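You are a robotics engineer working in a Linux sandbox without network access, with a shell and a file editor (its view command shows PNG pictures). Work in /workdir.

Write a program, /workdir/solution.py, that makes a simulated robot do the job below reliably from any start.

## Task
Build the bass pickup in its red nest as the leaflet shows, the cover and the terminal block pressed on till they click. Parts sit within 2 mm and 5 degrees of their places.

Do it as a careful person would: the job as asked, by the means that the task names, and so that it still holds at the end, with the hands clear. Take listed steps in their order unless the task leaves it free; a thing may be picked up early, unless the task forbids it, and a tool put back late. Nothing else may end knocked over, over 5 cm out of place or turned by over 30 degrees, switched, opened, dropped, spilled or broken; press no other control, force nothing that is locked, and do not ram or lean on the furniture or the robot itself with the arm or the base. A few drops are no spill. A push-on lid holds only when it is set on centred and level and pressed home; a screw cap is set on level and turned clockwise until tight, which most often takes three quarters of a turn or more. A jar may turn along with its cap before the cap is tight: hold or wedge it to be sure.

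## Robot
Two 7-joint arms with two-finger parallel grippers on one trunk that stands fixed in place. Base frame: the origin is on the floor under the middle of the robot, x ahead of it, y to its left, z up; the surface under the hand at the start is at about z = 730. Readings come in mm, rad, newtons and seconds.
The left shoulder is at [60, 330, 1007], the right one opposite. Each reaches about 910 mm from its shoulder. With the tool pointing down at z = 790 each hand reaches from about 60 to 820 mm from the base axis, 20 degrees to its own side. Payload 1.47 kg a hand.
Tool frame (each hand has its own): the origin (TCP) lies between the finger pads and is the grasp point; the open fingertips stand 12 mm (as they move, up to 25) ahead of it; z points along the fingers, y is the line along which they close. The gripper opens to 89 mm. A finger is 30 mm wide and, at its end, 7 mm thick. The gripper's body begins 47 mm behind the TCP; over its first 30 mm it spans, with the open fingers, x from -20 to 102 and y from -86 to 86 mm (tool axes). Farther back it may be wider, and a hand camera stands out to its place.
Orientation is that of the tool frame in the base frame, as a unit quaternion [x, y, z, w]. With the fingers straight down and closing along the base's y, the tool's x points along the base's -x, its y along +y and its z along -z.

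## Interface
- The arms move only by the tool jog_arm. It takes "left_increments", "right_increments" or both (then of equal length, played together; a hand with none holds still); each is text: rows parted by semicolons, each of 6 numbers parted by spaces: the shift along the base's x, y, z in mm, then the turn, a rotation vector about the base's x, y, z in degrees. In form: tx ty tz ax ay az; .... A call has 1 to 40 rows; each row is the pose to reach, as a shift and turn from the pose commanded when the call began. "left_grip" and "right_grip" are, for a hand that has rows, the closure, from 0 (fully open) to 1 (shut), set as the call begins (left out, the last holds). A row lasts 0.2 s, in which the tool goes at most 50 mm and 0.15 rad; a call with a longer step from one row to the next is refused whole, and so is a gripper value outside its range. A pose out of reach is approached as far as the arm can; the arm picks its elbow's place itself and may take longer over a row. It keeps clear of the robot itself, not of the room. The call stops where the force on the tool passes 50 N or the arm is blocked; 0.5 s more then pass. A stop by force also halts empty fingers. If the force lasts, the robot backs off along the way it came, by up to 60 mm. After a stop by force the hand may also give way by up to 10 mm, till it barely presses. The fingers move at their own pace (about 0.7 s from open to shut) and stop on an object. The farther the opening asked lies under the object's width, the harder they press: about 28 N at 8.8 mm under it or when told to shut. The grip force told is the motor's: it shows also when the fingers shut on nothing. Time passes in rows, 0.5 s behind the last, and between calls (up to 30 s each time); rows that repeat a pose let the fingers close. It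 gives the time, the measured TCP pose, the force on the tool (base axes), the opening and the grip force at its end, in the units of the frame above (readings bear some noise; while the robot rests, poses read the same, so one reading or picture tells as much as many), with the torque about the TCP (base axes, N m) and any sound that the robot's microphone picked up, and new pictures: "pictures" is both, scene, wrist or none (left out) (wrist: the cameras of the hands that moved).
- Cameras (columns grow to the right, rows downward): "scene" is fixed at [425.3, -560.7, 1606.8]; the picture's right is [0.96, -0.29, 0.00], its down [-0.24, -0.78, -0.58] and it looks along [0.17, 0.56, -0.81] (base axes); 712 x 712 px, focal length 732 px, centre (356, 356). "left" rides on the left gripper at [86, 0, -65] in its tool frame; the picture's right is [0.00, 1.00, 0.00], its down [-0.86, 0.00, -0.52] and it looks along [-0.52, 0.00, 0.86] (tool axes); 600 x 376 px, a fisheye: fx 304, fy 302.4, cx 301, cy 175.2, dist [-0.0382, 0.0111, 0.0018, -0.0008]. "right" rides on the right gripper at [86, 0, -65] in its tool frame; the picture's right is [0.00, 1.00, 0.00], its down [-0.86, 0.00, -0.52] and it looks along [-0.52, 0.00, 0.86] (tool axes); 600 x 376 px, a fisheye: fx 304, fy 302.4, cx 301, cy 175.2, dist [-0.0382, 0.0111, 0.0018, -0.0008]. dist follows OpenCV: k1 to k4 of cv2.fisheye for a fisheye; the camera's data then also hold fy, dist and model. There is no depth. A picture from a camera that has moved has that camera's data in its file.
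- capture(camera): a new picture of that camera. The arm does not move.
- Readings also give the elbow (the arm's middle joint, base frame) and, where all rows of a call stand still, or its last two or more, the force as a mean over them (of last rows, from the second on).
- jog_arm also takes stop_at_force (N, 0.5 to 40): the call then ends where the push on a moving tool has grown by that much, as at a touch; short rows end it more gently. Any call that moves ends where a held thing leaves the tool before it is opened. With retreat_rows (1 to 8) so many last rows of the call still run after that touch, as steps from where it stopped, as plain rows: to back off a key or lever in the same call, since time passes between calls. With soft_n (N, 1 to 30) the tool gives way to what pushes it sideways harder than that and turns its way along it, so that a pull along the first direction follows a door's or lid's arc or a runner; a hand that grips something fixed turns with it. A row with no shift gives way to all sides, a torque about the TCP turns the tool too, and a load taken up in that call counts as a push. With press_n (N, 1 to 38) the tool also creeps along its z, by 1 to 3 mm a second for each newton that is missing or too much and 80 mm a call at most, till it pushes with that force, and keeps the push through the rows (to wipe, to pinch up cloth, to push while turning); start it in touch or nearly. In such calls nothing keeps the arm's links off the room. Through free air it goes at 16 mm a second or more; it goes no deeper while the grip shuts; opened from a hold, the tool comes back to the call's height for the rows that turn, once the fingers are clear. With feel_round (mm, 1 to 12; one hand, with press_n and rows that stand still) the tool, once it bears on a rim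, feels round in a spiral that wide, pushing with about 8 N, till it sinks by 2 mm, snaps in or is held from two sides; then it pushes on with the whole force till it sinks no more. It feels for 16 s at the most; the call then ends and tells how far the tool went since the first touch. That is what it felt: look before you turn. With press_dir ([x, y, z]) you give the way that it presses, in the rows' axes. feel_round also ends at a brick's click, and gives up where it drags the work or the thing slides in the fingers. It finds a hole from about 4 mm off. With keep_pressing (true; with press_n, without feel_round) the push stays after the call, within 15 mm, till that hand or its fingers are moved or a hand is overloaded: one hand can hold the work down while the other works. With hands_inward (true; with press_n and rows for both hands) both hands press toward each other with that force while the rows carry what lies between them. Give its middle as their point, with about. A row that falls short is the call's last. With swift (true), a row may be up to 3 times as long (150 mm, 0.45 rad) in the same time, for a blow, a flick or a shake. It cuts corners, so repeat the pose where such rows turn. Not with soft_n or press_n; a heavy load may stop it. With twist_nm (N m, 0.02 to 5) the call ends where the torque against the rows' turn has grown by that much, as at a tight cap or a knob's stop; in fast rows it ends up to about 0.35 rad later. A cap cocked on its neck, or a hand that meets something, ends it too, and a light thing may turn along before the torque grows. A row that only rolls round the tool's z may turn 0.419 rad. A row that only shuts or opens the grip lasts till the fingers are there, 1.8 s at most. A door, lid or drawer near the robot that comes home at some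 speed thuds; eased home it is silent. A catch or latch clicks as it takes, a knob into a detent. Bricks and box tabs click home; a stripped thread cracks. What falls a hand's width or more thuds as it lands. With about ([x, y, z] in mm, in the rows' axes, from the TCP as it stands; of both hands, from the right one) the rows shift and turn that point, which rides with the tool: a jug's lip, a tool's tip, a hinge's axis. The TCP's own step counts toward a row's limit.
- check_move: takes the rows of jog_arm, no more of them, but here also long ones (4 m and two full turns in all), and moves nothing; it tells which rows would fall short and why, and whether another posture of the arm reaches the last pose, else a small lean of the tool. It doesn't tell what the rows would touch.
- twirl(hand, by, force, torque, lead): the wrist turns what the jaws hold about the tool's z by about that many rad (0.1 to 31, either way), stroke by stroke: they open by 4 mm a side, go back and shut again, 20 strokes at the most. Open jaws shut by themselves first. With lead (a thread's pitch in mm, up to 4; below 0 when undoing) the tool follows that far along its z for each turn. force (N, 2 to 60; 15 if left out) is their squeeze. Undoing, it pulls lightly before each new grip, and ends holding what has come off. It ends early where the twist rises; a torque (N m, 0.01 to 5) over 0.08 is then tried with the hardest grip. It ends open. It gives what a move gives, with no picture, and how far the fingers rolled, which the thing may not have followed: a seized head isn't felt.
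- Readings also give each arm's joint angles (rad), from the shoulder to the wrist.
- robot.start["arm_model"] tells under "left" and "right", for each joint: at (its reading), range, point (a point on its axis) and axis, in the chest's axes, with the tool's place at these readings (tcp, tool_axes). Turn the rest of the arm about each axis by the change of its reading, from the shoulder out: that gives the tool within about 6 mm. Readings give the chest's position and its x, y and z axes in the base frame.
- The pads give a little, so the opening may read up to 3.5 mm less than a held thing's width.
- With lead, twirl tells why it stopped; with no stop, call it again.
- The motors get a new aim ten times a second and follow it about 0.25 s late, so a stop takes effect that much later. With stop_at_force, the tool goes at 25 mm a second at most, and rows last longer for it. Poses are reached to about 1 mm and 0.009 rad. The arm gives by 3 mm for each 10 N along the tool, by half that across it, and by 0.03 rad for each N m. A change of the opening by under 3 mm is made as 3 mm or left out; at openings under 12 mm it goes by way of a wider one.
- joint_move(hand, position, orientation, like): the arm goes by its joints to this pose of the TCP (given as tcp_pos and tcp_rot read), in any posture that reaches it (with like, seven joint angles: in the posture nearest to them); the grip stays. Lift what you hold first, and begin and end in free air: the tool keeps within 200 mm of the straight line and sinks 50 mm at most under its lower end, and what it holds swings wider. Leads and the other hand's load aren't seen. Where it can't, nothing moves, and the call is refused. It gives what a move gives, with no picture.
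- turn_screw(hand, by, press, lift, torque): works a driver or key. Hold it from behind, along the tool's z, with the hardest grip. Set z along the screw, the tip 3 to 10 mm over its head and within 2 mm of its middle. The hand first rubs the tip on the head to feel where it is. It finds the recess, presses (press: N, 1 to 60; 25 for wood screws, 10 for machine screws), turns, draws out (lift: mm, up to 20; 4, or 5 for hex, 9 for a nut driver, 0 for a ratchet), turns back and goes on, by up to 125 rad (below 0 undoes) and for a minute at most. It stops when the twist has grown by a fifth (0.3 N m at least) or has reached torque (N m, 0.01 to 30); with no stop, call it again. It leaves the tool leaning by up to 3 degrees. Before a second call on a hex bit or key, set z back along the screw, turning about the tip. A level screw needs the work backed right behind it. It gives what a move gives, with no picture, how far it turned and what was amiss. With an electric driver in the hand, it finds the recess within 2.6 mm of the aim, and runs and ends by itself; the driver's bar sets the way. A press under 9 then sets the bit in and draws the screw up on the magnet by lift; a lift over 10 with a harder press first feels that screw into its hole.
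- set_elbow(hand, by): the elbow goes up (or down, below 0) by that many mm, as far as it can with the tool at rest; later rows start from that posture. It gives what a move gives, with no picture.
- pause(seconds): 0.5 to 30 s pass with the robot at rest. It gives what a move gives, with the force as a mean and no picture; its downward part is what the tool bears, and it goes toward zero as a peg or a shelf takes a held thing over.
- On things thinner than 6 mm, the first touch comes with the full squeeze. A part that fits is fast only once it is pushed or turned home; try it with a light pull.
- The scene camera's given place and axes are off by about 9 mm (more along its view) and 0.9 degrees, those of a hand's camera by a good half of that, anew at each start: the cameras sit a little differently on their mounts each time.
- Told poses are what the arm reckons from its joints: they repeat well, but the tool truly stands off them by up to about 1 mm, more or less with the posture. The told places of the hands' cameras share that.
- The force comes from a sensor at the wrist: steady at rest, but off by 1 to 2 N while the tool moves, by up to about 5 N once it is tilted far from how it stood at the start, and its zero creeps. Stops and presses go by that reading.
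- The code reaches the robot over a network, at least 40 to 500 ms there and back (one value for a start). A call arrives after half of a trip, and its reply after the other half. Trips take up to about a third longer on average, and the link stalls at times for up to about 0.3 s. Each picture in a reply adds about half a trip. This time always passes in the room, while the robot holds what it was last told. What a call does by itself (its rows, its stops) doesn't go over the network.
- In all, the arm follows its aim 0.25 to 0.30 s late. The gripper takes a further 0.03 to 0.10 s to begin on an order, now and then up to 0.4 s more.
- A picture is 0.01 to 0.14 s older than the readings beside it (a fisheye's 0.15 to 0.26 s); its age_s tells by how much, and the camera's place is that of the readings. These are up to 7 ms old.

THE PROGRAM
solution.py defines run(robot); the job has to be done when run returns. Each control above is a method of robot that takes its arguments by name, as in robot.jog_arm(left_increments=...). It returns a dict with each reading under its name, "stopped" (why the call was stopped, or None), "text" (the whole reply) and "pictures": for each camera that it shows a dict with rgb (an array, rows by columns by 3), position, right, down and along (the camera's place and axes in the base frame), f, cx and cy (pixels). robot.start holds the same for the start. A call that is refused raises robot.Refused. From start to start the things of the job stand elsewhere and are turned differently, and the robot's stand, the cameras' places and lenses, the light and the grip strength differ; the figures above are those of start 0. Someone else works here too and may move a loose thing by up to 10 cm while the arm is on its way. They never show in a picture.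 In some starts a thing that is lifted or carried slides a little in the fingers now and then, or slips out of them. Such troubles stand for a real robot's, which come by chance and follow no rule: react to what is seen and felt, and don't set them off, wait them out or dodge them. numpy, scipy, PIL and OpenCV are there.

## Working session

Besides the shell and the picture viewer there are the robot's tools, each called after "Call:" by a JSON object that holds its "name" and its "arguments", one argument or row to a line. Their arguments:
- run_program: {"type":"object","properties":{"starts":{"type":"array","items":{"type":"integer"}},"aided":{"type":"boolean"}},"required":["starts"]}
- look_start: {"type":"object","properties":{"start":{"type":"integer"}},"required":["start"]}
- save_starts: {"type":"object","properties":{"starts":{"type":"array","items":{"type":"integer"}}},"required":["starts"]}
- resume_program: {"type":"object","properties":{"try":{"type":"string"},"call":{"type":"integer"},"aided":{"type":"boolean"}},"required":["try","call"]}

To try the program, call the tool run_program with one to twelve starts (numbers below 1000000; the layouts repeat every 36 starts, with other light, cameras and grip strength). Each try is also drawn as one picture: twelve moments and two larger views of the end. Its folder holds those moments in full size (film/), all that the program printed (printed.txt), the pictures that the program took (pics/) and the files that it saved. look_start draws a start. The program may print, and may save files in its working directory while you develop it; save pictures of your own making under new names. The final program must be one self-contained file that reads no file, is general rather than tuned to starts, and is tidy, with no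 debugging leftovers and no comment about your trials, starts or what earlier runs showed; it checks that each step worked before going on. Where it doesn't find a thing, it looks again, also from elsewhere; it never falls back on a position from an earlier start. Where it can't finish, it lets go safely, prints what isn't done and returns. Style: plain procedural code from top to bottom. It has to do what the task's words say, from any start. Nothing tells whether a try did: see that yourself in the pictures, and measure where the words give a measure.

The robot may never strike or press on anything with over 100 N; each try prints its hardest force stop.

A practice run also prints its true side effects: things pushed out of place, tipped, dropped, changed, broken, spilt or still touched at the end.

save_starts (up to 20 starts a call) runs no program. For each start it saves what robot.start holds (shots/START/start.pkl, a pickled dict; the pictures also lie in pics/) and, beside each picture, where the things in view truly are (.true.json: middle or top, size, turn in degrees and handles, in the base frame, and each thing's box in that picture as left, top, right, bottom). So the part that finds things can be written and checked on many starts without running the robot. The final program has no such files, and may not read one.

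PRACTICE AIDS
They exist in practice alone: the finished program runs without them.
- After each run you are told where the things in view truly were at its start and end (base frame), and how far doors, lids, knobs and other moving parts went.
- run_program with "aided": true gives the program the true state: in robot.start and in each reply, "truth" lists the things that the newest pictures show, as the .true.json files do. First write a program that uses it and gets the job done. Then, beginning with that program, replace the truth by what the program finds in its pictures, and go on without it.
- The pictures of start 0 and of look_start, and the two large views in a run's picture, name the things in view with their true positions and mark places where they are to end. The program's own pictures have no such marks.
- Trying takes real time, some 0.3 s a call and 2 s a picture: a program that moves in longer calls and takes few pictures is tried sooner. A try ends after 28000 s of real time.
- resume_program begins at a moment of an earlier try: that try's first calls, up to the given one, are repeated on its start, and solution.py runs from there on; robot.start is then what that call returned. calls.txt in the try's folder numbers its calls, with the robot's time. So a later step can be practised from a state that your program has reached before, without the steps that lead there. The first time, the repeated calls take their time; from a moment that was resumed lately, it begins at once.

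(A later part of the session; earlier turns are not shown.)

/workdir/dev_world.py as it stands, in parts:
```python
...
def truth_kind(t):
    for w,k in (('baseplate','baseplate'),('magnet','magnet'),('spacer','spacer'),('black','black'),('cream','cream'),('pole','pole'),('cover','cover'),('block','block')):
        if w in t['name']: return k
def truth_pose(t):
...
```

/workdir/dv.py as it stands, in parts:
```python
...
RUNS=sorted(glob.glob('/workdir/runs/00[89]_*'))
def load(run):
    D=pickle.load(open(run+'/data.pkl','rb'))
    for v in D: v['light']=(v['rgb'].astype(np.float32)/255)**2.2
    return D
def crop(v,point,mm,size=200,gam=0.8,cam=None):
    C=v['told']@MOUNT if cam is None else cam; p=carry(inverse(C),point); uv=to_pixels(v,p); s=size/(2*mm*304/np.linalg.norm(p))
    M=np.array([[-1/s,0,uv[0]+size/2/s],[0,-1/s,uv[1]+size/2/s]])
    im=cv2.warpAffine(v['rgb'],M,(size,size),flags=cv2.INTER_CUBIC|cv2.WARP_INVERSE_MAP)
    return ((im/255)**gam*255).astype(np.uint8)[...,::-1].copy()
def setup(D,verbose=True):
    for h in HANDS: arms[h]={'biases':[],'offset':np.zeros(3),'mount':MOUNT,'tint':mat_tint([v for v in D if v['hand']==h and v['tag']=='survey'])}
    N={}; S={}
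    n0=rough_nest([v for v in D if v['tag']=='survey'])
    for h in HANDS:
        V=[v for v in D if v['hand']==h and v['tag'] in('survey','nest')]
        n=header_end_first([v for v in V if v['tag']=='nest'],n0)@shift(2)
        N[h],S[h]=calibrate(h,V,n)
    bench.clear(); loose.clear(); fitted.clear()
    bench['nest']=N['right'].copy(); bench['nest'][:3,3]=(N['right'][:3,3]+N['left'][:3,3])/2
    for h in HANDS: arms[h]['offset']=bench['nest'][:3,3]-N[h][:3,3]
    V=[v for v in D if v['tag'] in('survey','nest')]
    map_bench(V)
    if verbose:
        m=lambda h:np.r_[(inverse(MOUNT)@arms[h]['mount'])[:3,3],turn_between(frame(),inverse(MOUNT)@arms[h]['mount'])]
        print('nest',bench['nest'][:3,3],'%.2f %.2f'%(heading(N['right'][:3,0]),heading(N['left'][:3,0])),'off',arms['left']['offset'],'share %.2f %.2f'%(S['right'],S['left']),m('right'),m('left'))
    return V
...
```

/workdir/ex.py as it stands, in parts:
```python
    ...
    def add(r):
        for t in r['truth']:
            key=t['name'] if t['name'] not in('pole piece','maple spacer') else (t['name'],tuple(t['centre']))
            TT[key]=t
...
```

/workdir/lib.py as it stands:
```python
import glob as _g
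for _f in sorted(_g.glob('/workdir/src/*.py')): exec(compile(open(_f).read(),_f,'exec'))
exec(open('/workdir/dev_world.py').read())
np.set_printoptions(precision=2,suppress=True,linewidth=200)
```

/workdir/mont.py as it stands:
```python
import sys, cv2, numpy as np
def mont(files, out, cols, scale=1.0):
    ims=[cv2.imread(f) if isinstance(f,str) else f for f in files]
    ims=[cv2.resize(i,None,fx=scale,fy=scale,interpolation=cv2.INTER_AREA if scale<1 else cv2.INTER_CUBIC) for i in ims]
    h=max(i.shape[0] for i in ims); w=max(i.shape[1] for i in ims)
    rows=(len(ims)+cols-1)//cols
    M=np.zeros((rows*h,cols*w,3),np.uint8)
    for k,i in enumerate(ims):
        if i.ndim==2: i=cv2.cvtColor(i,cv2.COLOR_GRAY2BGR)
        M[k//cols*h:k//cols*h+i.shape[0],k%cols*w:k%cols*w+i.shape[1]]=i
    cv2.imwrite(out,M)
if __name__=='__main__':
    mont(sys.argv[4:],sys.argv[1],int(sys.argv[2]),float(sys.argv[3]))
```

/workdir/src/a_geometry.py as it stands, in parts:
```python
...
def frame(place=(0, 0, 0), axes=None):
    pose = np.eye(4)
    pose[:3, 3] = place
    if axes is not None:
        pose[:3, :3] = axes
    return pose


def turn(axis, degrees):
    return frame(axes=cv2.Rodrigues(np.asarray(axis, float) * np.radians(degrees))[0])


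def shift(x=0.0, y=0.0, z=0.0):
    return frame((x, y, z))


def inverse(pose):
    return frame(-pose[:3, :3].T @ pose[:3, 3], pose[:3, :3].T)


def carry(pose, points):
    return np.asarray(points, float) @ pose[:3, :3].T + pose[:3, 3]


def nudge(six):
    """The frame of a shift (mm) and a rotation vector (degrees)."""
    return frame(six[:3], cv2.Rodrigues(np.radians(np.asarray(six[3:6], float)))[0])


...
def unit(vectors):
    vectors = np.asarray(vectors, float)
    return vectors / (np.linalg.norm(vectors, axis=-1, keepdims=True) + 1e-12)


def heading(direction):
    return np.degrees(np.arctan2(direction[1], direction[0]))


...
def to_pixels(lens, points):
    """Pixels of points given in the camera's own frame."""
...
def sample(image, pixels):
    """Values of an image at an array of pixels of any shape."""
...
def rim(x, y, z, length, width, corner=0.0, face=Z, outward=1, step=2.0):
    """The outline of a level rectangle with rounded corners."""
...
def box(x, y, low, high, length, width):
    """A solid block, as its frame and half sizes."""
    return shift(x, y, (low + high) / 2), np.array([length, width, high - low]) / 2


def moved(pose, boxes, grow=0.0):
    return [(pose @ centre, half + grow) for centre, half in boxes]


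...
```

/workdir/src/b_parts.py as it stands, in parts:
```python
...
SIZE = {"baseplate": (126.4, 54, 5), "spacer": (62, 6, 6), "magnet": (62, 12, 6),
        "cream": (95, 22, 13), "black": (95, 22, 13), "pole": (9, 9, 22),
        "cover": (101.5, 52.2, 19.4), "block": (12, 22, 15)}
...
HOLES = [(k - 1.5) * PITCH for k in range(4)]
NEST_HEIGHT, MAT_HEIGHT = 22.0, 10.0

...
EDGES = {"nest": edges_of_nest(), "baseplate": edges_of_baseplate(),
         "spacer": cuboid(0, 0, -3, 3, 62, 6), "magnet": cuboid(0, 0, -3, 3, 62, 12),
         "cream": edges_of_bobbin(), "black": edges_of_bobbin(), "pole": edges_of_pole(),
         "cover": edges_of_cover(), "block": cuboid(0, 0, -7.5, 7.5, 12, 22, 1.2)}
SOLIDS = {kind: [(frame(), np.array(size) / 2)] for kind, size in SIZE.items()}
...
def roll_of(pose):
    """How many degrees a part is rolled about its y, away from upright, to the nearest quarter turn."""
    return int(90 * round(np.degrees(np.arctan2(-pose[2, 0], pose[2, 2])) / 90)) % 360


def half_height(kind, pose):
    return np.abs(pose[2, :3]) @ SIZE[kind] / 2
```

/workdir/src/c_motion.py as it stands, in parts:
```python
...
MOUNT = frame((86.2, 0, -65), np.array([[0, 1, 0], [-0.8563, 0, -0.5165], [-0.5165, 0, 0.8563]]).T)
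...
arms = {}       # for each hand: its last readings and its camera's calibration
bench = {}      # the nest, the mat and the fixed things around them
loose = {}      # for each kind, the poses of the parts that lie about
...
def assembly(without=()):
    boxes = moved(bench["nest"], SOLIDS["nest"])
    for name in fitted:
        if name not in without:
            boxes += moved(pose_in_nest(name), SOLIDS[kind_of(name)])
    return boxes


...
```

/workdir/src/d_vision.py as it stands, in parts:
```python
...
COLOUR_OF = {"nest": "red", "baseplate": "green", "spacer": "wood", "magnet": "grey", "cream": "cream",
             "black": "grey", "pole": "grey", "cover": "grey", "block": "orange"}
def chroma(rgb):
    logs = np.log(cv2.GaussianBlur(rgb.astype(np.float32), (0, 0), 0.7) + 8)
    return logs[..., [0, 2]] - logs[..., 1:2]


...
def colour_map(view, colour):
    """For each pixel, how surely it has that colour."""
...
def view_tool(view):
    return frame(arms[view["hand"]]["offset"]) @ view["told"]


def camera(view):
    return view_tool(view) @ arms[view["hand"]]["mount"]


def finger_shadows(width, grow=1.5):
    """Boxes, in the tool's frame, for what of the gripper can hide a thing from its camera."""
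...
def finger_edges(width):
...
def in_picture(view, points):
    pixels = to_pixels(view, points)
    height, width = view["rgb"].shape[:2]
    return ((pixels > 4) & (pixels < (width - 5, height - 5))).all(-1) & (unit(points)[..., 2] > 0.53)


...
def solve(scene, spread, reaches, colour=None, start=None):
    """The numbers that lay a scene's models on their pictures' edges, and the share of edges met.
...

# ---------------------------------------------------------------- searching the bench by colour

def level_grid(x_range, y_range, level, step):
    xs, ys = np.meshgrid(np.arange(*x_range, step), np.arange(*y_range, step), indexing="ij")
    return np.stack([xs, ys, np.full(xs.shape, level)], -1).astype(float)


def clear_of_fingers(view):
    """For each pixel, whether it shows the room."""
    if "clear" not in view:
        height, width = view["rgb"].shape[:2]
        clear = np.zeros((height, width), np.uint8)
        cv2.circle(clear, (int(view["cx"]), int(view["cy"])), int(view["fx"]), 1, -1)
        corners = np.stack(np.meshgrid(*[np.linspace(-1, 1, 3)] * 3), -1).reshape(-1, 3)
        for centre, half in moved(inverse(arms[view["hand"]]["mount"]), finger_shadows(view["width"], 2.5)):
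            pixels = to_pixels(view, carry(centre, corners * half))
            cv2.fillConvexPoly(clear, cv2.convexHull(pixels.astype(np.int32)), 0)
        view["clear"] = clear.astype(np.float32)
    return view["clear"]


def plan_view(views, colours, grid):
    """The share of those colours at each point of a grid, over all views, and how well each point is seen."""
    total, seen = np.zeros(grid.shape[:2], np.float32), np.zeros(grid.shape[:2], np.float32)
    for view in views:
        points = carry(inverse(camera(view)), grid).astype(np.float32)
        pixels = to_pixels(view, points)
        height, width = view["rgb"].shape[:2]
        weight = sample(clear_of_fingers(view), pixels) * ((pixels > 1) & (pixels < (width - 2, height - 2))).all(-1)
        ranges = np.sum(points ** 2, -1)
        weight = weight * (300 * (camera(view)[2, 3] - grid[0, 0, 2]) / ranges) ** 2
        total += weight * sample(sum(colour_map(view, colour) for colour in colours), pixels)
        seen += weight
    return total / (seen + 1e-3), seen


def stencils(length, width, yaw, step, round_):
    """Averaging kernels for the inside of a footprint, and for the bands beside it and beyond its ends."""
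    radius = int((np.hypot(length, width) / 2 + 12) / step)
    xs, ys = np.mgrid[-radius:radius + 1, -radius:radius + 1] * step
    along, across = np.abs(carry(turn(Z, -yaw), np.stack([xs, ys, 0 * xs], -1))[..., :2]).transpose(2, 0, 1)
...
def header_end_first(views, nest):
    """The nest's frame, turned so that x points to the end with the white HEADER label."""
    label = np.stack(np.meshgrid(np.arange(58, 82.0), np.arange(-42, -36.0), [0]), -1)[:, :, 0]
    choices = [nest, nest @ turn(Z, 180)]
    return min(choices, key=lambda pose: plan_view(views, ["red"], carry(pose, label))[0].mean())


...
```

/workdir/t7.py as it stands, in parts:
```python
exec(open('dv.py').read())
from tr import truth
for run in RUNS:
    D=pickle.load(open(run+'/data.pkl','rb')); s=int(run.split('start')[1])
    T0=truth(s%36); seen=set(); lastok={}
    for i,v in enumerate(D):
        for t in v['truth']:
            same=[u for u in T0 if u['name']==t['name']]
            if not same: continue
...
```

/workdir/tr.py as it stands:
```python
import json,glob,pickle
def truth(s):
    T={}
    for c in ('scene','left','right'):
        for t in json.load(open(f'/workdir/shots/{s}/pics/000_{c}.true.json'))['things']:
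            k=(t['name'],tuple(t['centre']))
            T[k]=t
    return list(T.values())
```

View /workdir/v/a.png

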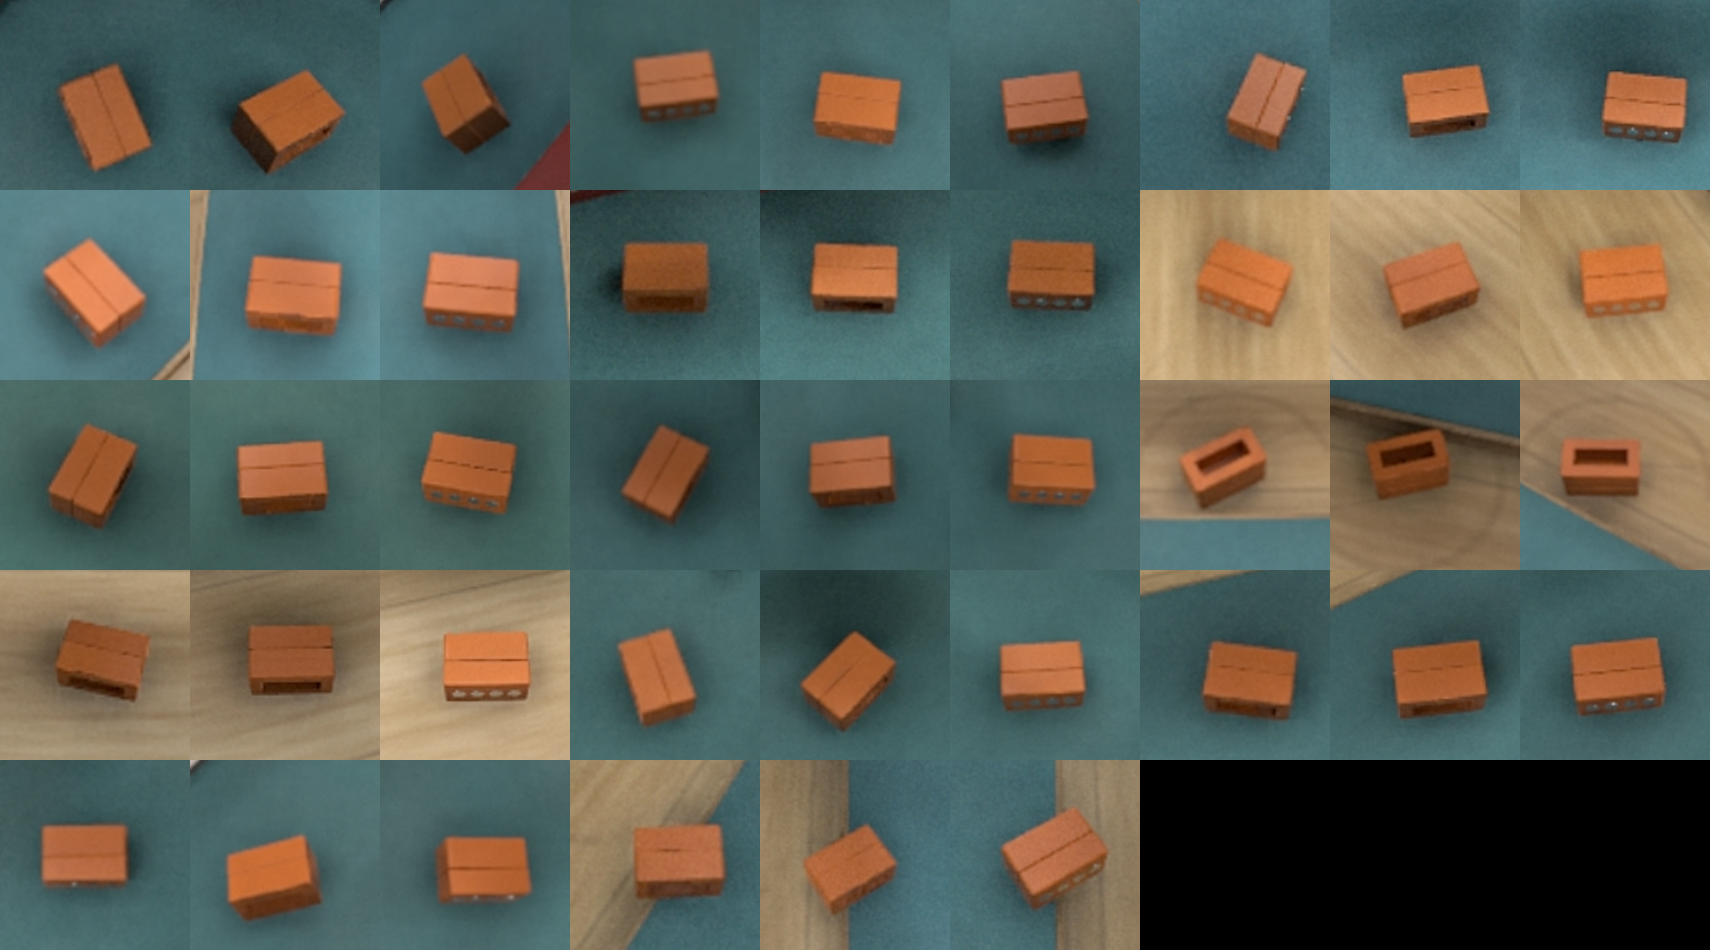

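View /workdir/v/b.png

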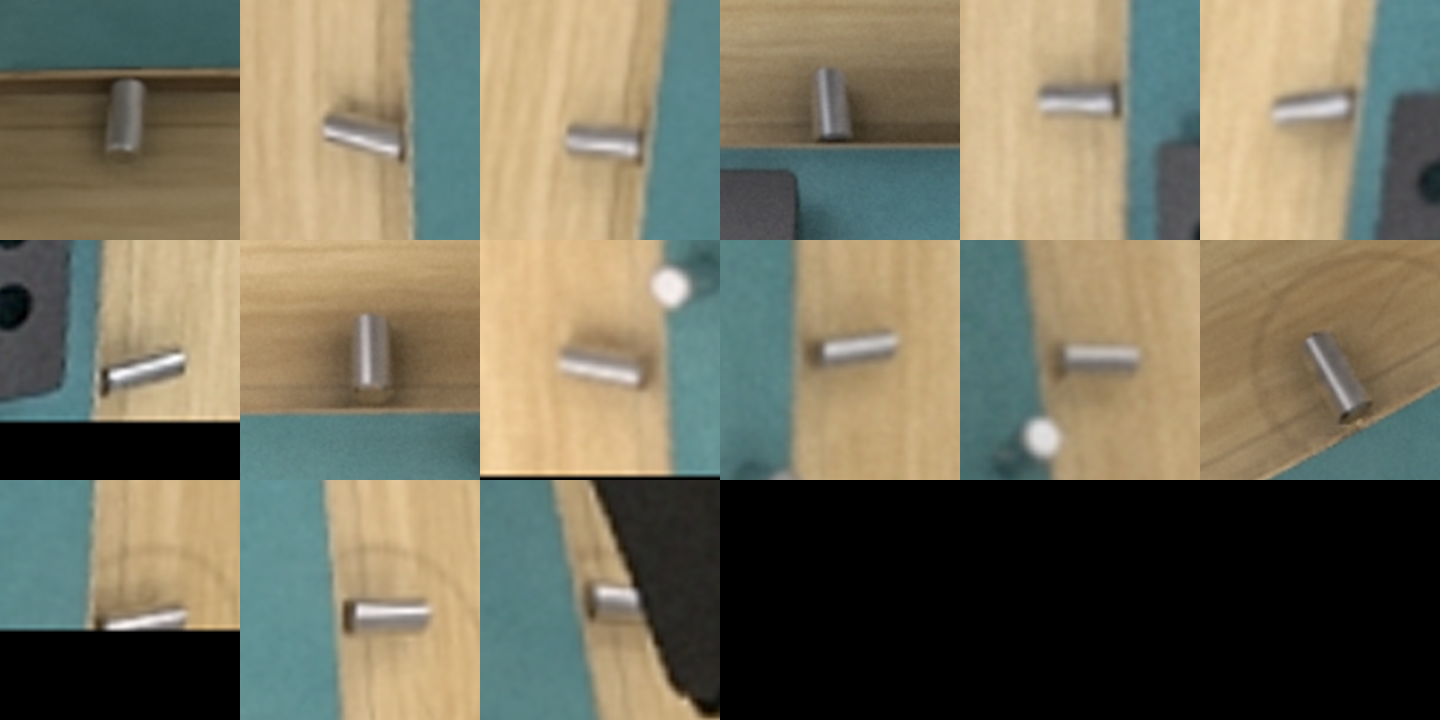

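```bash
cd /workdir && python3 - <<'E'
s=open('src/d_vision.py').read()
head=s[:s.index("# ---------------------------------------------------------------- searching the bench by colour")]
tail='''# ---------------------------------------------------------------- searching the bench by colour

def level_grid(region, level, step):
    """Points over a region (x from, x to, y from, y to)."""
    xs, ys = np.meshgrid(np.arange(*region[:2], step), np.arange(*region[2:], step), indexing="ij")
    return np.stack([xs, ys, np.full(xs.shape, level)], -1).astype(np.float32)


def open_pixels(view, known):
    """For each pixel, whether it shows something else than the fingers and the known boxes."""
    clear = np.zeros(view["rgb"].shape[:2], np.uint8)
    cv2.circle(clear, (int(view["cx"]), int(view["cy"])), int(view["fx"]), 1, -1)
    clear[[0, 1, -2, -1]] = clear[:, [0, 1, -2, -1]] = 0
    lattice = np.stack(np.meshgrid(*[np.linspace(-1, 1, 5)] * 3), -1).reshape(-1, 3)
    boxes = moved(view_tool(view), finger_shadows(view["width"], 2.0)) + list(known)
    for centre, half in moved(inverse(camera(view)), boxes):
        points = carry(centre, lattice * half)
        points = points[unit(points)[:, 2] > 0.2]
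        if len(points):
            cv2.fillConvexPoly(clear, cv2.convexHull(to_pixels(view, points).astype(np.int32)), 0)
    return clear.astype(np.float32)


def plan_view(views, colour, grid, known=()):
    """The share of a colour at each point of a grid, over all views, and how well each point is seen."""
    total, seen = np.zeros(grid.shape[:2], np.float32), np.zeros(grid.shape[:2], np.float32)
    for view in views:
        back = inverse(camera(view)).astype(np.float32)
        points = np.float32(grid) @ back[:3, :3].T + back[:3, 3]
        clear = open_pixels(view, known)
        both = sample(np.dstack([clear, clear * colour_map(view, colour)]), to_pixels(view, points))
        weight = (300 * float(camera(view)[2, 3] - grid[0, 0, 2]) / np.einsum("ijk,ijk->ij", points, points)) ** 2
        seen += weight * both[..., 0]
        total += weight * both[..., 1]
    return total / (seen + 1e-3), seen


def stencil(length, width, yaw, step):
    """A kernel that rewards a colour inside a footprint, and counts it against the bands around it."""
    radius = int((np.hypot(length, width) / 2 + 12) / step)
    xs, ys = np.mgrid[-radius:radius + 1, -radius:radius + 1] * step
    along, across = np.abs(carry(turn(Z, -yaw), np.stack([xs, ys, 0 * xs], -1))[..., :2]).transpose(2, 0, 1)
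    if length == width:
        along = across = np.hypot(xs, ys)
    gap = 2.0 + 0.06 * width
    beyond, beside = along - length / 2, across - width / 2
    inside = (beyond <= -1) & (beside <= -1)
    sides = (beside > gap) & (beside <= gap + 4) & ((length == width) | (beyond < 0))
    ends = (beyond > gap) & (beyond <= gap + 4) & ((length == width) | (beside < 0))
    return np.float32(inside / inside.sum() - 0.7 * sides / sides.sum() - 0.6 * ends / ends.sum())


def match(views, colour, footprint, grid, count=1, known=()):
    """The best places on a grid for a footprint of that colour: a list of (score, frame)."""
    length, width = footprint
    share, _ = plan_view(views, colour, grid, known)
    best, yaws = np.full(share.shape, -9, np.float32), np.zeros(share.shape, np.float32)
    for yaw in [0] if length == width else np.arange(0, 180, 7.5 if length > 3 * width else 15):
        score = cv2.filter2D(share, -1, stencil(length, width, yaw, grid[1, 0, 0] - grid[0, 0, 0]),
                             borderType=cv2.BORDER_CONSTANT)
        yaws[score > best] = yaw
        best = np.maximum(best, score)
    found = []
    for _ in range(count):
        i, j = np.unravel_index(best.argmax(), best.shape)
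        found.append((float(best[i, j]), frame(grid[i, j]) @ turn(Z, yaws[i, j])))
        near = np.s_[max(i - 80, 0):i + 80, max(j - 80, 0):j + 80]
        local = np.abs(carry(inverse(found[-1][1]), grid[near]))
        best[near][(local[..., 0] < 0.5 * length + 6) & (local[..., 1] < 0.5 * width + 6)] = -9
    return found


# ---------------------------------------------------------------- the cameras, the nest and its surroundings

WORK, TABLE = (340, 1020, -640, 620), 730.0


def rough_nest(views):
    score, pose = match(views, "red", (176, 90), level_grid(WORK, TABLE + MAT_HEIGHT + NEST_HEIGHT, 3.0))[0]
    return pose if score > 0.5 else None


def calibrate(hand, views, nest):
    """Fit a camera's mount to its views of the nest and of its own fingers. Returns the nest and the share met."""
    def unpack(numbers):
        return MOUNT @ nudge(numbers[:6]), nest @ nudge(np.r_[numbers[6:9], 0, 0, numbers[9]])

    def scene(numbers, model, fingers=False):
        mount, pose = unpack(numbers)
        back = inverse(mount)
        items = [(view, model, back @ inverse(view["told"]) @ pose, moved(back, finger_shadows(view["width"], 4)))
                 for view in views]
        return items + [(view, finger_edges(view["width"]), back, []) for view in views if fingers]

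    body = np.vstack([rim(0, 0, 0, 176, 90, 6, step=4), rim(0, 0, -NEST_HEIGHT, 176, 90, 6, face=-Z, step=4)])
    spread = np.array([4, 4, 7, 0.6, 0.6, 0.6, 9, 9, 0, 4])
    numbers, _ = solve(lambda trial: scene(trial, body), spread, (16, 12, 8, 5, 3), "red")
    arms[hand]["mount"], nest = unpack(numbers)
    label = level_grid((66, 84, -43, -36), 0, 1.0)
    nest = min([nest, nest @ turn(Z, 180)], key=lambda pose: plan_view(views[-2:], "red", carry(pose, label))[0].mean())
    nest, numbers[6:] = nest @ shift(2), 0
    numbers, _ = solve(lambda trial: scene(trial, EDGES["nest"]), spread, (4, 3), start=numbers)
    spread[8] = 3
    numbers, share = solve(lambda trial: scene(trial, EDGES["nest"], True), spread, (8, 6, 4, 3, 2, 1.5), start=numbers)
    arms[hand]["mount"], nest = unpack(numbers)
    return nest, share


def rectangle_box(points, low, high, grow):
    (x, y), (length, width), yaw = cv2.minAreaRect(points[:, :2].astype(np.float32))
    return shift(x, y, (low + high) / 2) @ turn(Z, yaw), np.array([length + grow, width + grow, high - low]) / 2


def patches(mask, least):
    """The connected patches of a mask with at least that many points, the largest first."""
    _, labels, stats, _ = cv2.connectedComponentsWithStats(mask.astype(np.uint8))
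    areas = stats[1:, cv2.CC_STAT_AREA]
    return [labels == k + 1 for k in np.argsort(-areas) if areas[k] >= least]


def on_mat(points, margin=0.0):
    centre, half = bench["floors"][1]
    return (np.abs(carry(inverse(centre), points))[..., :2] < half[:2] - margin).all(-1)


def floor_under(points):
    return bench["nest"][2, 3] - NEST_HEIGHT - MAT_HEIGHT * ~on_mat(points)


def map_bench(views):
    """Find the mat, its bare places and the leaflet that stands on it."""
    level = bench["nest"][2, 3] - NEST_HEIGHT
    grid = level_grid(WORK, level, 2.0)
    share, seen = plan_view(views, "mat", grid)
    mat = rectangle_box(grid[patches(ndimage.binary_opening(share > 0.5, iterations=2), 1)[0]], level - MAT_HEIGHT, level, 4)
    bench["floors"] = [box(650, 0, level - 200, level - MAT_HEIGHT, 1400, 2400), mat]
    bench["bare"] = 2 * ndimage.distance_transform_edt(share > 0.6)
    bench["fixtures"] = []
    behind = (share < 0.5) & (seen > 0.02) & (grid[..., 0] > bench["nest"][0, 3] + 70) & on_mat(grid)
    for sheet in patches(cv2.morphologyEx(behind.astype(np.uint8), cv2.MORPH_OPEN, np.ones((45, 45))), 1)[:1]:
        foot = grid[sheet][grid[sheet][:, 0] < grid[sheet][:, 0].min() + 25]
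        bench["fixtures"].append((shift(foot[:, 0].min() - 2, (foot[:, 1].max() + foot[:, 1].min()) / 2, level)
                                  @ turn(Y, 30) @ shift(60, 0, 170), np.array([60, np.ptp(foot[:, 1]) / 2 + 4, 170])))


def map_racks(views):
    """Find the low wooden racks and rests on the mat."""
    level = bench["nest"][2, 3] - NEST_HEIGHT
    grid = level_grid(WORK, level + REST_HEIGHT, 2.0)
    share, _ = plan_view(views, "wood", grid, known_boxes(1.5))
    wood = ndimage.binary_closing((share > 0.45) & on_mat(grid, 10), iterations=2)
    bench["fixtures"] += [rectangle_box(grid[patch], level, level + REST_HEIGHT, 4) for patch in patches(wood, 8)]


# ---------------------------------------------------------------- finding the parts

def known_boxes(grow, but=None):
    """Boxes for all that has been found, except the part at that pose."""
    boxes = bench["fixtures"] + assembly()
    for kind, poses in loose.items():
        boxes += [solid for pose in poses if pose is not but for solid in moved(pose, SOLIDS[kind])]
    return moved(frame(), boxes, grow)


def candidates(views, kind, region, count, but=None):
    """Rough poses, with their scores and the best first, at which the views may show a part."""
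    known, found = known_boxes(2.5, but), []
    lengthwise, crosswise, height = SIZE[kind]
    ways = {"pole": [(0, (9, 9), 22), (90, (22, 7), 7)], "block": [(90, (15, 22), 12)]}.get(
        kind, [(0, (lengthwise, crosswise), height)])
    for roll, footprint, level in ways:
        grid = level_grid(region, 0, 2.5 if crosswise > 15 and kind != "block" else 1.5)
        floors = floor_under(grid) if lengthwise < 20 else floor_under(bench["nest"][:3, 3])
        if kind in ("spacer", "magnet"):
            floors = floors + REST_HEIGHT
        grid[..., 2] = floors + level
        for score, top in match(views, COLOUR_OF[kind], footprint, grid, count, known):
            found.append((score, top @ shift(z=half_height(kind, turn(Y, roll)) - level) @ turn(Y, roll)))
    kept = []
    for score, pose in sorted(found, key=lambda item: -item[0]):
        if all(np.linalg.norm((pose - other)[:2, 3]) > 16 for _, other in kept):
            kept.append((score, pose))
    return kept[:count]
'''
open('src/d_vision.py','w').write(head+tail)
s=open('src/b_parts.py').read()
s=s.replace("NEST_HEIGHT, MAT_HEIGHT = 22.0, 10.0","NEST_HEIGHT, MAT_HEIGHT, REST_HEIGHT = 20.3, 10.0, 8.0")
open('src/b_parts.py','w').write(s)
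s=open('dv.py').read()
s=s.replace("""        n=header_end_first([v for v in V if v['tag']=='nest'],n0)@shift(2)
        N[h],S[h]=calibrate(h,V,n)""","        N[h],S[h]=calibrate(h,V,n0)")
s+='''
from tr import truth
def start_truth(run,D):
    T={}
    for t in truth(int(run.split('start')[1])%36)+[t for v in D[:10] for t in v['truth']]: T[(t['name'],tuple(t['centre']))]=t
    return list(T.values())
'''
open('dv.py','w').write(s)
E
cat > t9.py <<'E'
exec(open('dv.py').read())
for run in RUNS:
    D=load(run); t0=time.process_time(); V=setup(D,False); T=start_truth(run,D); out=run[-8:]+' %.0f %.1f'%(heading(bench['nest'][:3,0]),bench['nest'][2,3])
    for kind,n in (('baseplate',1),('cover',1),('black',1),('cream',1),('magnet',1),('block',1),('spacer',2),('pole',8)):
        if kind=='pole': map_racks(V)
        c=candidates(V,kind,WORK,n+(2 if kind=='pole' else 1)); loose[kind]=[p for _,p in c[:n]]
        tt=np.array([truth_pose(t)[:3,3] for t in T if truth_kind(t)==kind])
        out+=' |%s '%kind[:3]+' '.join('%.2f%s(%.0f)'%(s,'L' if kind=='pole' and roll_of(p) else '',np.linalg.norm((tt-p[:3,3])[:,:2],axis=1).min()) for s,p in c)
    print(out,len(bench['fixtures']),'%.1fs'%(time.process_time()-t0))
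E
python3 t9.py
```

```text
_start17 -90 759.9 |bas 0.86(7) 0.27(52) |cov 0.75(3) 0.30(225) |bla 0.69(0) 0.44(134) |cre 0.51(1) 0.17(22) |mag 0.91(2) 0.22(315) |blo 0.94(1) 0.10(167) |spa 0.86(2) 0.85(2) 0.53(996) |pol 0.90(0) 0.88(3) 0.88(2) 0.84(2) 0.84(2) 0.83(2) 0.83(2) 0.80(0) 0.45L(134) 0.45L(19) 7 3.5s
8_start2 -90 759.7 |bas 0.84(6) 0.25(44) |cov 0.68(6) 0.32(417) |bla 0.70(2) 0.45(122) |cre 0.62(2) 0.33(230) |mag 0.92(0) 0.51(592) |blo 0.91(3) 0.08(268) |spa 0.86(1) 0.86(1) 0.53(365) |pol 0.91(2) 0.91(2) 0.90(0) 0.89(1) 0.88(2) 0.86(2) 0.86(1) 0.60L(2) 0.55(274) 0.51(410) 8 3.3s
start104 -90 760.1 |bas 0.88(8) 0.26(45) |cov 0.80(6) 0.27(389) |bla 0.60(3) 0.44(177) |cre 0.56(2) 0.34(149) |mag 0.91(1) 0.50(597) |blo 0.86(2) 0.07(19) |spa 0.86(0) 0.84(1) 0.53(269) |pol 0.85(1) 0.84(2) 0.83(1) 0.78(3) 0.77(2) 0.67(5) 0.58(442) 0.55(299) 0.47(283) 0.46L(2) 8 3.1s
start107 -90 760.7 |bas 0.91(1) 0.28(44) |cov 0.67(4) 0.32(533) |bla 0.69(1) 0.47(447) |cre 0.49(5) 0.32(153) |mag 0.92(2) 0.51(612) |blo 0.97(4) 0.09(237) |spa 0.90(2) 0.90(1) 0.54(517) |pol 0.90(2) 0.89(2) 0.88(1) 0.88(2) 0.86(2) 0.79(3) 0.76(2) 0.74(2) 0.71L(56) 0.52(254) 5 3.1s
_start39 -90 759.9 |bas 0.84(6) 0.25(54) |cov 0.66(7) 0.30(372) |bla 0.68(2) 0.43(87) |cre 0.63(3) 0.33(207) |mag 0.92(1) 0.49(583) |blo 0.99(1) 0.07(230) |spa 0.91(2) 0.89(1) 0.53(353) |pol 0.93(1) 0.91(0) 0.90(1) 0.87(2) 0.84(1) 0.83(1) 0.79(3) 0.78(4) 0.52(260) 0.45(524) 7 3.2s
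_start43 -90 760.0 |bas 0.82(6) 0.28(44) |cov 0.84(5) 0.30(387) |bla 0.68(2) 0.44(87) |cre 0.61(2) 0.36(423) |mag 0.90(0) 0.49(900) |blo 0.87(4) 0.08(303) |spa 0.83(2) 0.82(2) 0.61(184) |pol 0.94(2) 0.93(2) 0.92(2) 0.90(2) 0.83(2) 0.82(2) 0.77(4) 0.54(276) 0.52(489) 0.46L(0) 7 3.1s
_start47 -90 759.7 |bas 0.93(2) 0.28(47) |cov 0.76(4) 0.25(939) |bla 0.49(10) 0.43(198) |cre 0.59(0) 0.34(198) |mag 0.90(1) 0.48(584) |blo 0.93(4) 0.14(218) |spa 0.90(2) 0.88(2) 0.57(385) |pol 0.97(1) 0.92(1) 0.92(1) 0.89(1) 0.81(2) 0.77(3) 0.46(247) 0.44(1) 0.43(589) 0.43(88) 8 3.3s
_start49 -90 759.8 |bas 0.82(1) 0.27(51) |cov 0.69(6) 0.30(420) |bla 0.69(1) 0.45(200) |cre 0.53(3) 0.24(505) |mag 0.93(0) 0.48(582) |blo 0.79(10) 0.09(92) |spa 0.88(0) 0.86(1) 0.53(450) |pol 0.90(2) 0.90(1) 0.89(2) 0.87(2) 0.84(0) 0.81(2) 0.80(2) 0.76(3) 0.57(663) 0.56(656) 7 3.1s
_start57 -90 759.9 |bas 0.91(1) 0.28(49) |cov 0.76(6) 0.33(499) |bla 0.77(3) 0.44(147) |cre 0.56(3) 0.37(238) |mag 0.92(1) 0.49(585) |blo 0.94(2) 0.07(31) |spa 0.89(2) 0.88(1) 0.53(338) |pol 0.91(0) 0.87(0) 0.87(2) 0.87(2) 0.87(2) 0.86(0) 0.45(0) 0.43(290) 0.40(269) 0.37(134) 4 3.1s
_start65 -90 759.9 |bas 0.90(2) 0.28(48) |cov 0.74(3) 0.32(670) |bla 0.71(2) 0.45(195) |cre 0.61(2) 0.39(217) |mag 0.91(1) 0.51(584) |blo 0.85(4) 0.06(207) |spa 0.90(1) 0.89(2) 0.59(382) |pol 0.86(1) 0.85(2) 0.80(2) 0.80(2) 0.79(3) 0.79(2) 0.77(3) 0.75(1) 0.52(265) 0.49(267) 6 3.1s
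_start70 -90 759.8 |bas 0.90(1) 0.28(46) |cov 0.78(3) 0.24(37) |bla 0.52(6) 0.45(185) |cre 0.57(2) 0.18(50) |mag 0.92(2) 0.25(127) |blo 0.92(2) 0.08(163) |spa 0.87(1) 0.85(1) 0.53(891) |pol 0.93(2) 0.89(1) 0.88(1) 0.88(0) 0.88(1) 0.86(2) 0.82(2) 0.53(2) 0.27(370) 0.21L(321) 6 3.0s
_start80 -90 759.1 |bas 0.91(5) 0.27(45) |cov 0.76(2) 0.31(613) |bla 0.71(1) 0.43(114) |cre 0.61(0) 0.38(336) |mag 0.92(1) 0.51(588) |blo 0.94(2) 0.08(123) |spa 0.85(2) 0.83(2) 0.54(987) |pol 0.91(1) 0.88(2) 0.88(1) 0.86(0) 0.86(0) 0.84(1) 0.84(1) 0.61L(0) 0.52(270) 0.49(467) 6 3.1s
_start87 -90 760.4 |bas 0.95(2) 0.29(46) |cov 0.81(4) 0.20(40) |bla 0.45(162) 0.29(1) |cre 0.60(4) 0.23(364) |mag 0.35(166) 0.27(287) |blo 0.93(3) 0.43(360) |spa 0.84(0) 0.83(1) 0.54(256) |pol 0.94(1) 0.93(1) 0.88(1) 0.88(1) 0.86(2) 0.85(0) 0.83(3) 0.55(1) 0.34(222) 7 3.1s
_start98 -90 759.8 |bas 0.86(3) 0.26(41) |cov 0.73(5) 0.34(452) |bla 0.74(2) 0.44(189) |cre 0.46(4) 0.23(45) |mag 0.92(2) 0.25(508) |blo 0.83(2) 0.14(16) |spa 0.85(3) 0.82(4) 0.64(139) |pol 0.91(0) 0.89(2) 0.88(1) 0.87(1) 0.86(1) 0.85(0) 0.85(1) 0.82(2) 0.28(424) 0.27(398) 5 3.2s
```

```bash
cd /workdir && cat > t10.py <<'E'
exec(open('dv.py').read())
import sys
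ims=[]
for s in sys.argv[1:]:
    run=[r for r in RUNS if r.endswith('start'+s)][0]
    D=load(run); V=setup(D,False); T=start_truth(run,D); C={}
    for kind,n in (('baseplate',1),('cover',1),('black',1),('cream',1),('magnet',1),('block',1),('spacer',2),('pole',8)):
        if kind=='pole':
            map_racks(V); known=known_boxes(2.5)
        c=candidates(V,kind,WORK,n+(2 if kind=='pole' else 1)); loose[kind]=[p for _,p in c[:n]]; C[kind]=c
    g=level_grid(WORK,0,1.5); g[...,2]=floor_under(g)+22
    a,seen=plan_view(V,'grey',g,known); b,_=plan_view(V,'grey',g); m,_=plan_view(V,'mat',g)
    im=(np.dstack([b*0.5+a*0.5,a*0.8+m*0.2,a*0.7+(seen<0.02)*0.3]).clip(0,1)*255).astype(np.uint8).copy()
    px=lambda p:(int((p[1]-WORK[2])/1.5),int((p[0]-WORK[0])/1.5))
    for t in T:
        if 'pole' in t['name']: cv2.circle(im,px(t['centre']),9,(0,255,0),1)
    for sc,p in C['pole']: cv2.putText(im,'%.2f'%sc,tuple(np.add(px(p[:3,3]),(8,0)).tolist()),0,0.4,(0,255,255))
    for c,h in bench['fixtures']:
        q=carry(c,np.array([[1,1,-1],[1,-1,-1],[-1,-1,-1],[-1,1,-1]])*h); cv2.polylines(im,[np.array([px(x) for x in q])],True,(0,160,255))
    ims.append(im)
mont(ims,'v/a.png',2)
E
python3 t10.py 87 47 104 57 107 43
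```

```text
(no output)
```

View /workdir/v/a.png

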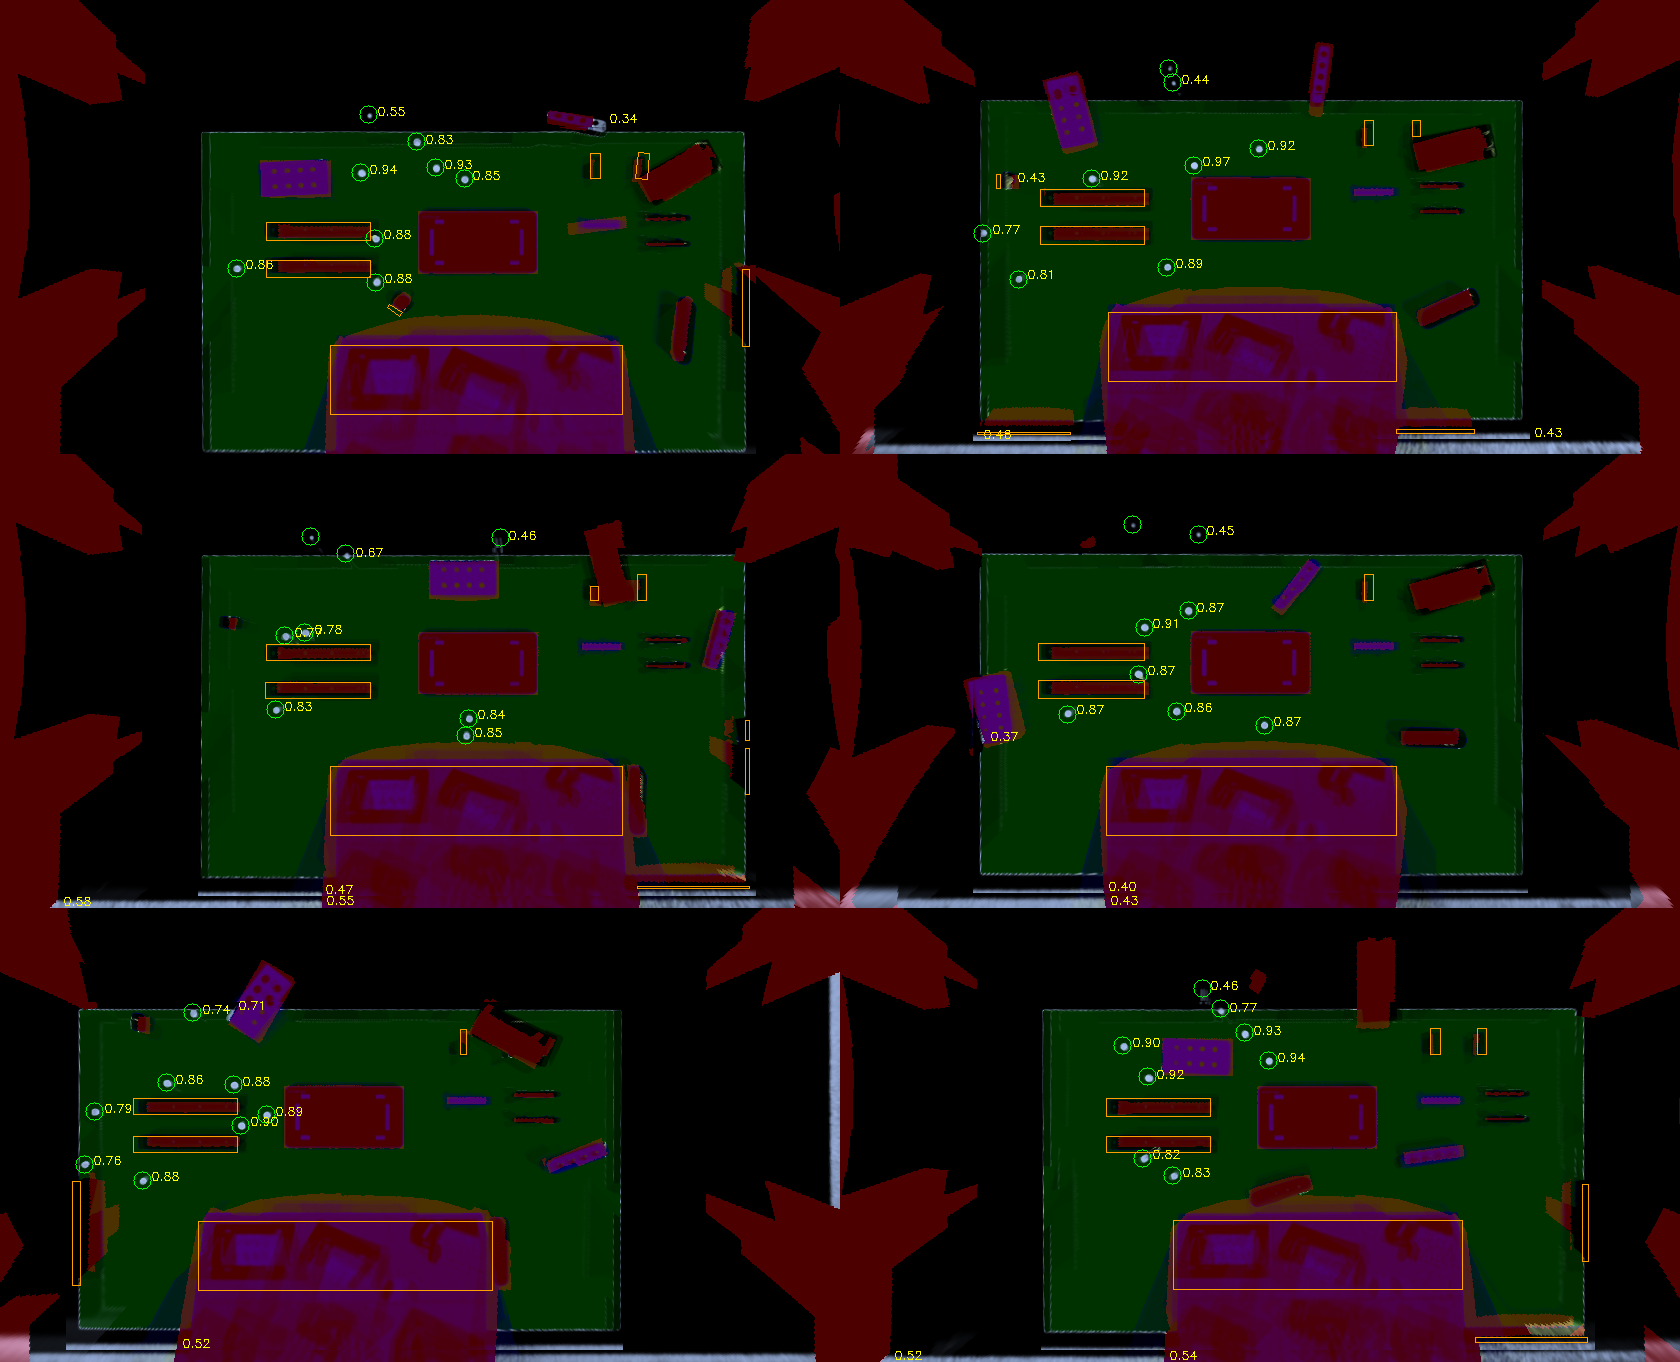

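```bash
cd /workdir && cat > t11.py <<'E'
exec(open('dv.py').read())
ims=[]
for run in RUNS:
    D=load(run); V=setup(D,False); T=start_truth(run,D)
    for t in T:
        if 'pole' in t['name'] and t['foot_top_z'][0]<735 and t['tilt']<10:
            top=np.array(t['centre'])+[0,0,10.5]; out=''
            for v in V:
                p=carry(inverse(camera(v)),top)
                if in_picture(v,p) and sample(open_pixels(v,()),to_pixels(v,p)[None])[0]>0.9:
                    uv=to_pixels(v,p)[None]
                    out+=' %s%s'%(sample(chroma(v['rgb']),uv)[0]-arms[v['hand']]['tint'],sample(v['rgb'],uv)[0])
                    ims.append(crop(v,top,25,130,cam=camera(v)))
            print(run[-4:],out)
mont(ims[:48],'v/a.png',12)
E
python3 t11.py
```

```text
t104  [ 0.54 -0.17][133 122 109] [ 0.49 -0.06][158 158 161]
rt47  [ 0.48 -0.05][123 114 104] [ 0.53 -0.14][125 110  91]
rt47  [ 0.47 -0.04][139 130 119] [ 0.5  -0.08][130 118 104]
rt57  [ 0.51 -0.1 ][136 134 131] [ 0.49 -0.07][116 108 105] [ 0.45 -0.02][208 200 204] [ 0.53 -0.14][106  94  85]
rt57  [ 0.46 -0.03][202 206 214] [ 0.48 -0.04][127 119 119] [ 0.44 -0.05][254 249 244] [ 0.49 -0.07][123 115 112]
rt70  [ 0.48 -0.05][135 131 125] [ 0.45 -0.01][229 229 225]
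rt87  [ 0.46 -0.03][231 226 224] [ 0.5  -0.08][147 137 130] [ 0.47 -0.03][184 171 169] [ 0.43 -0.02][255 249 246]
```

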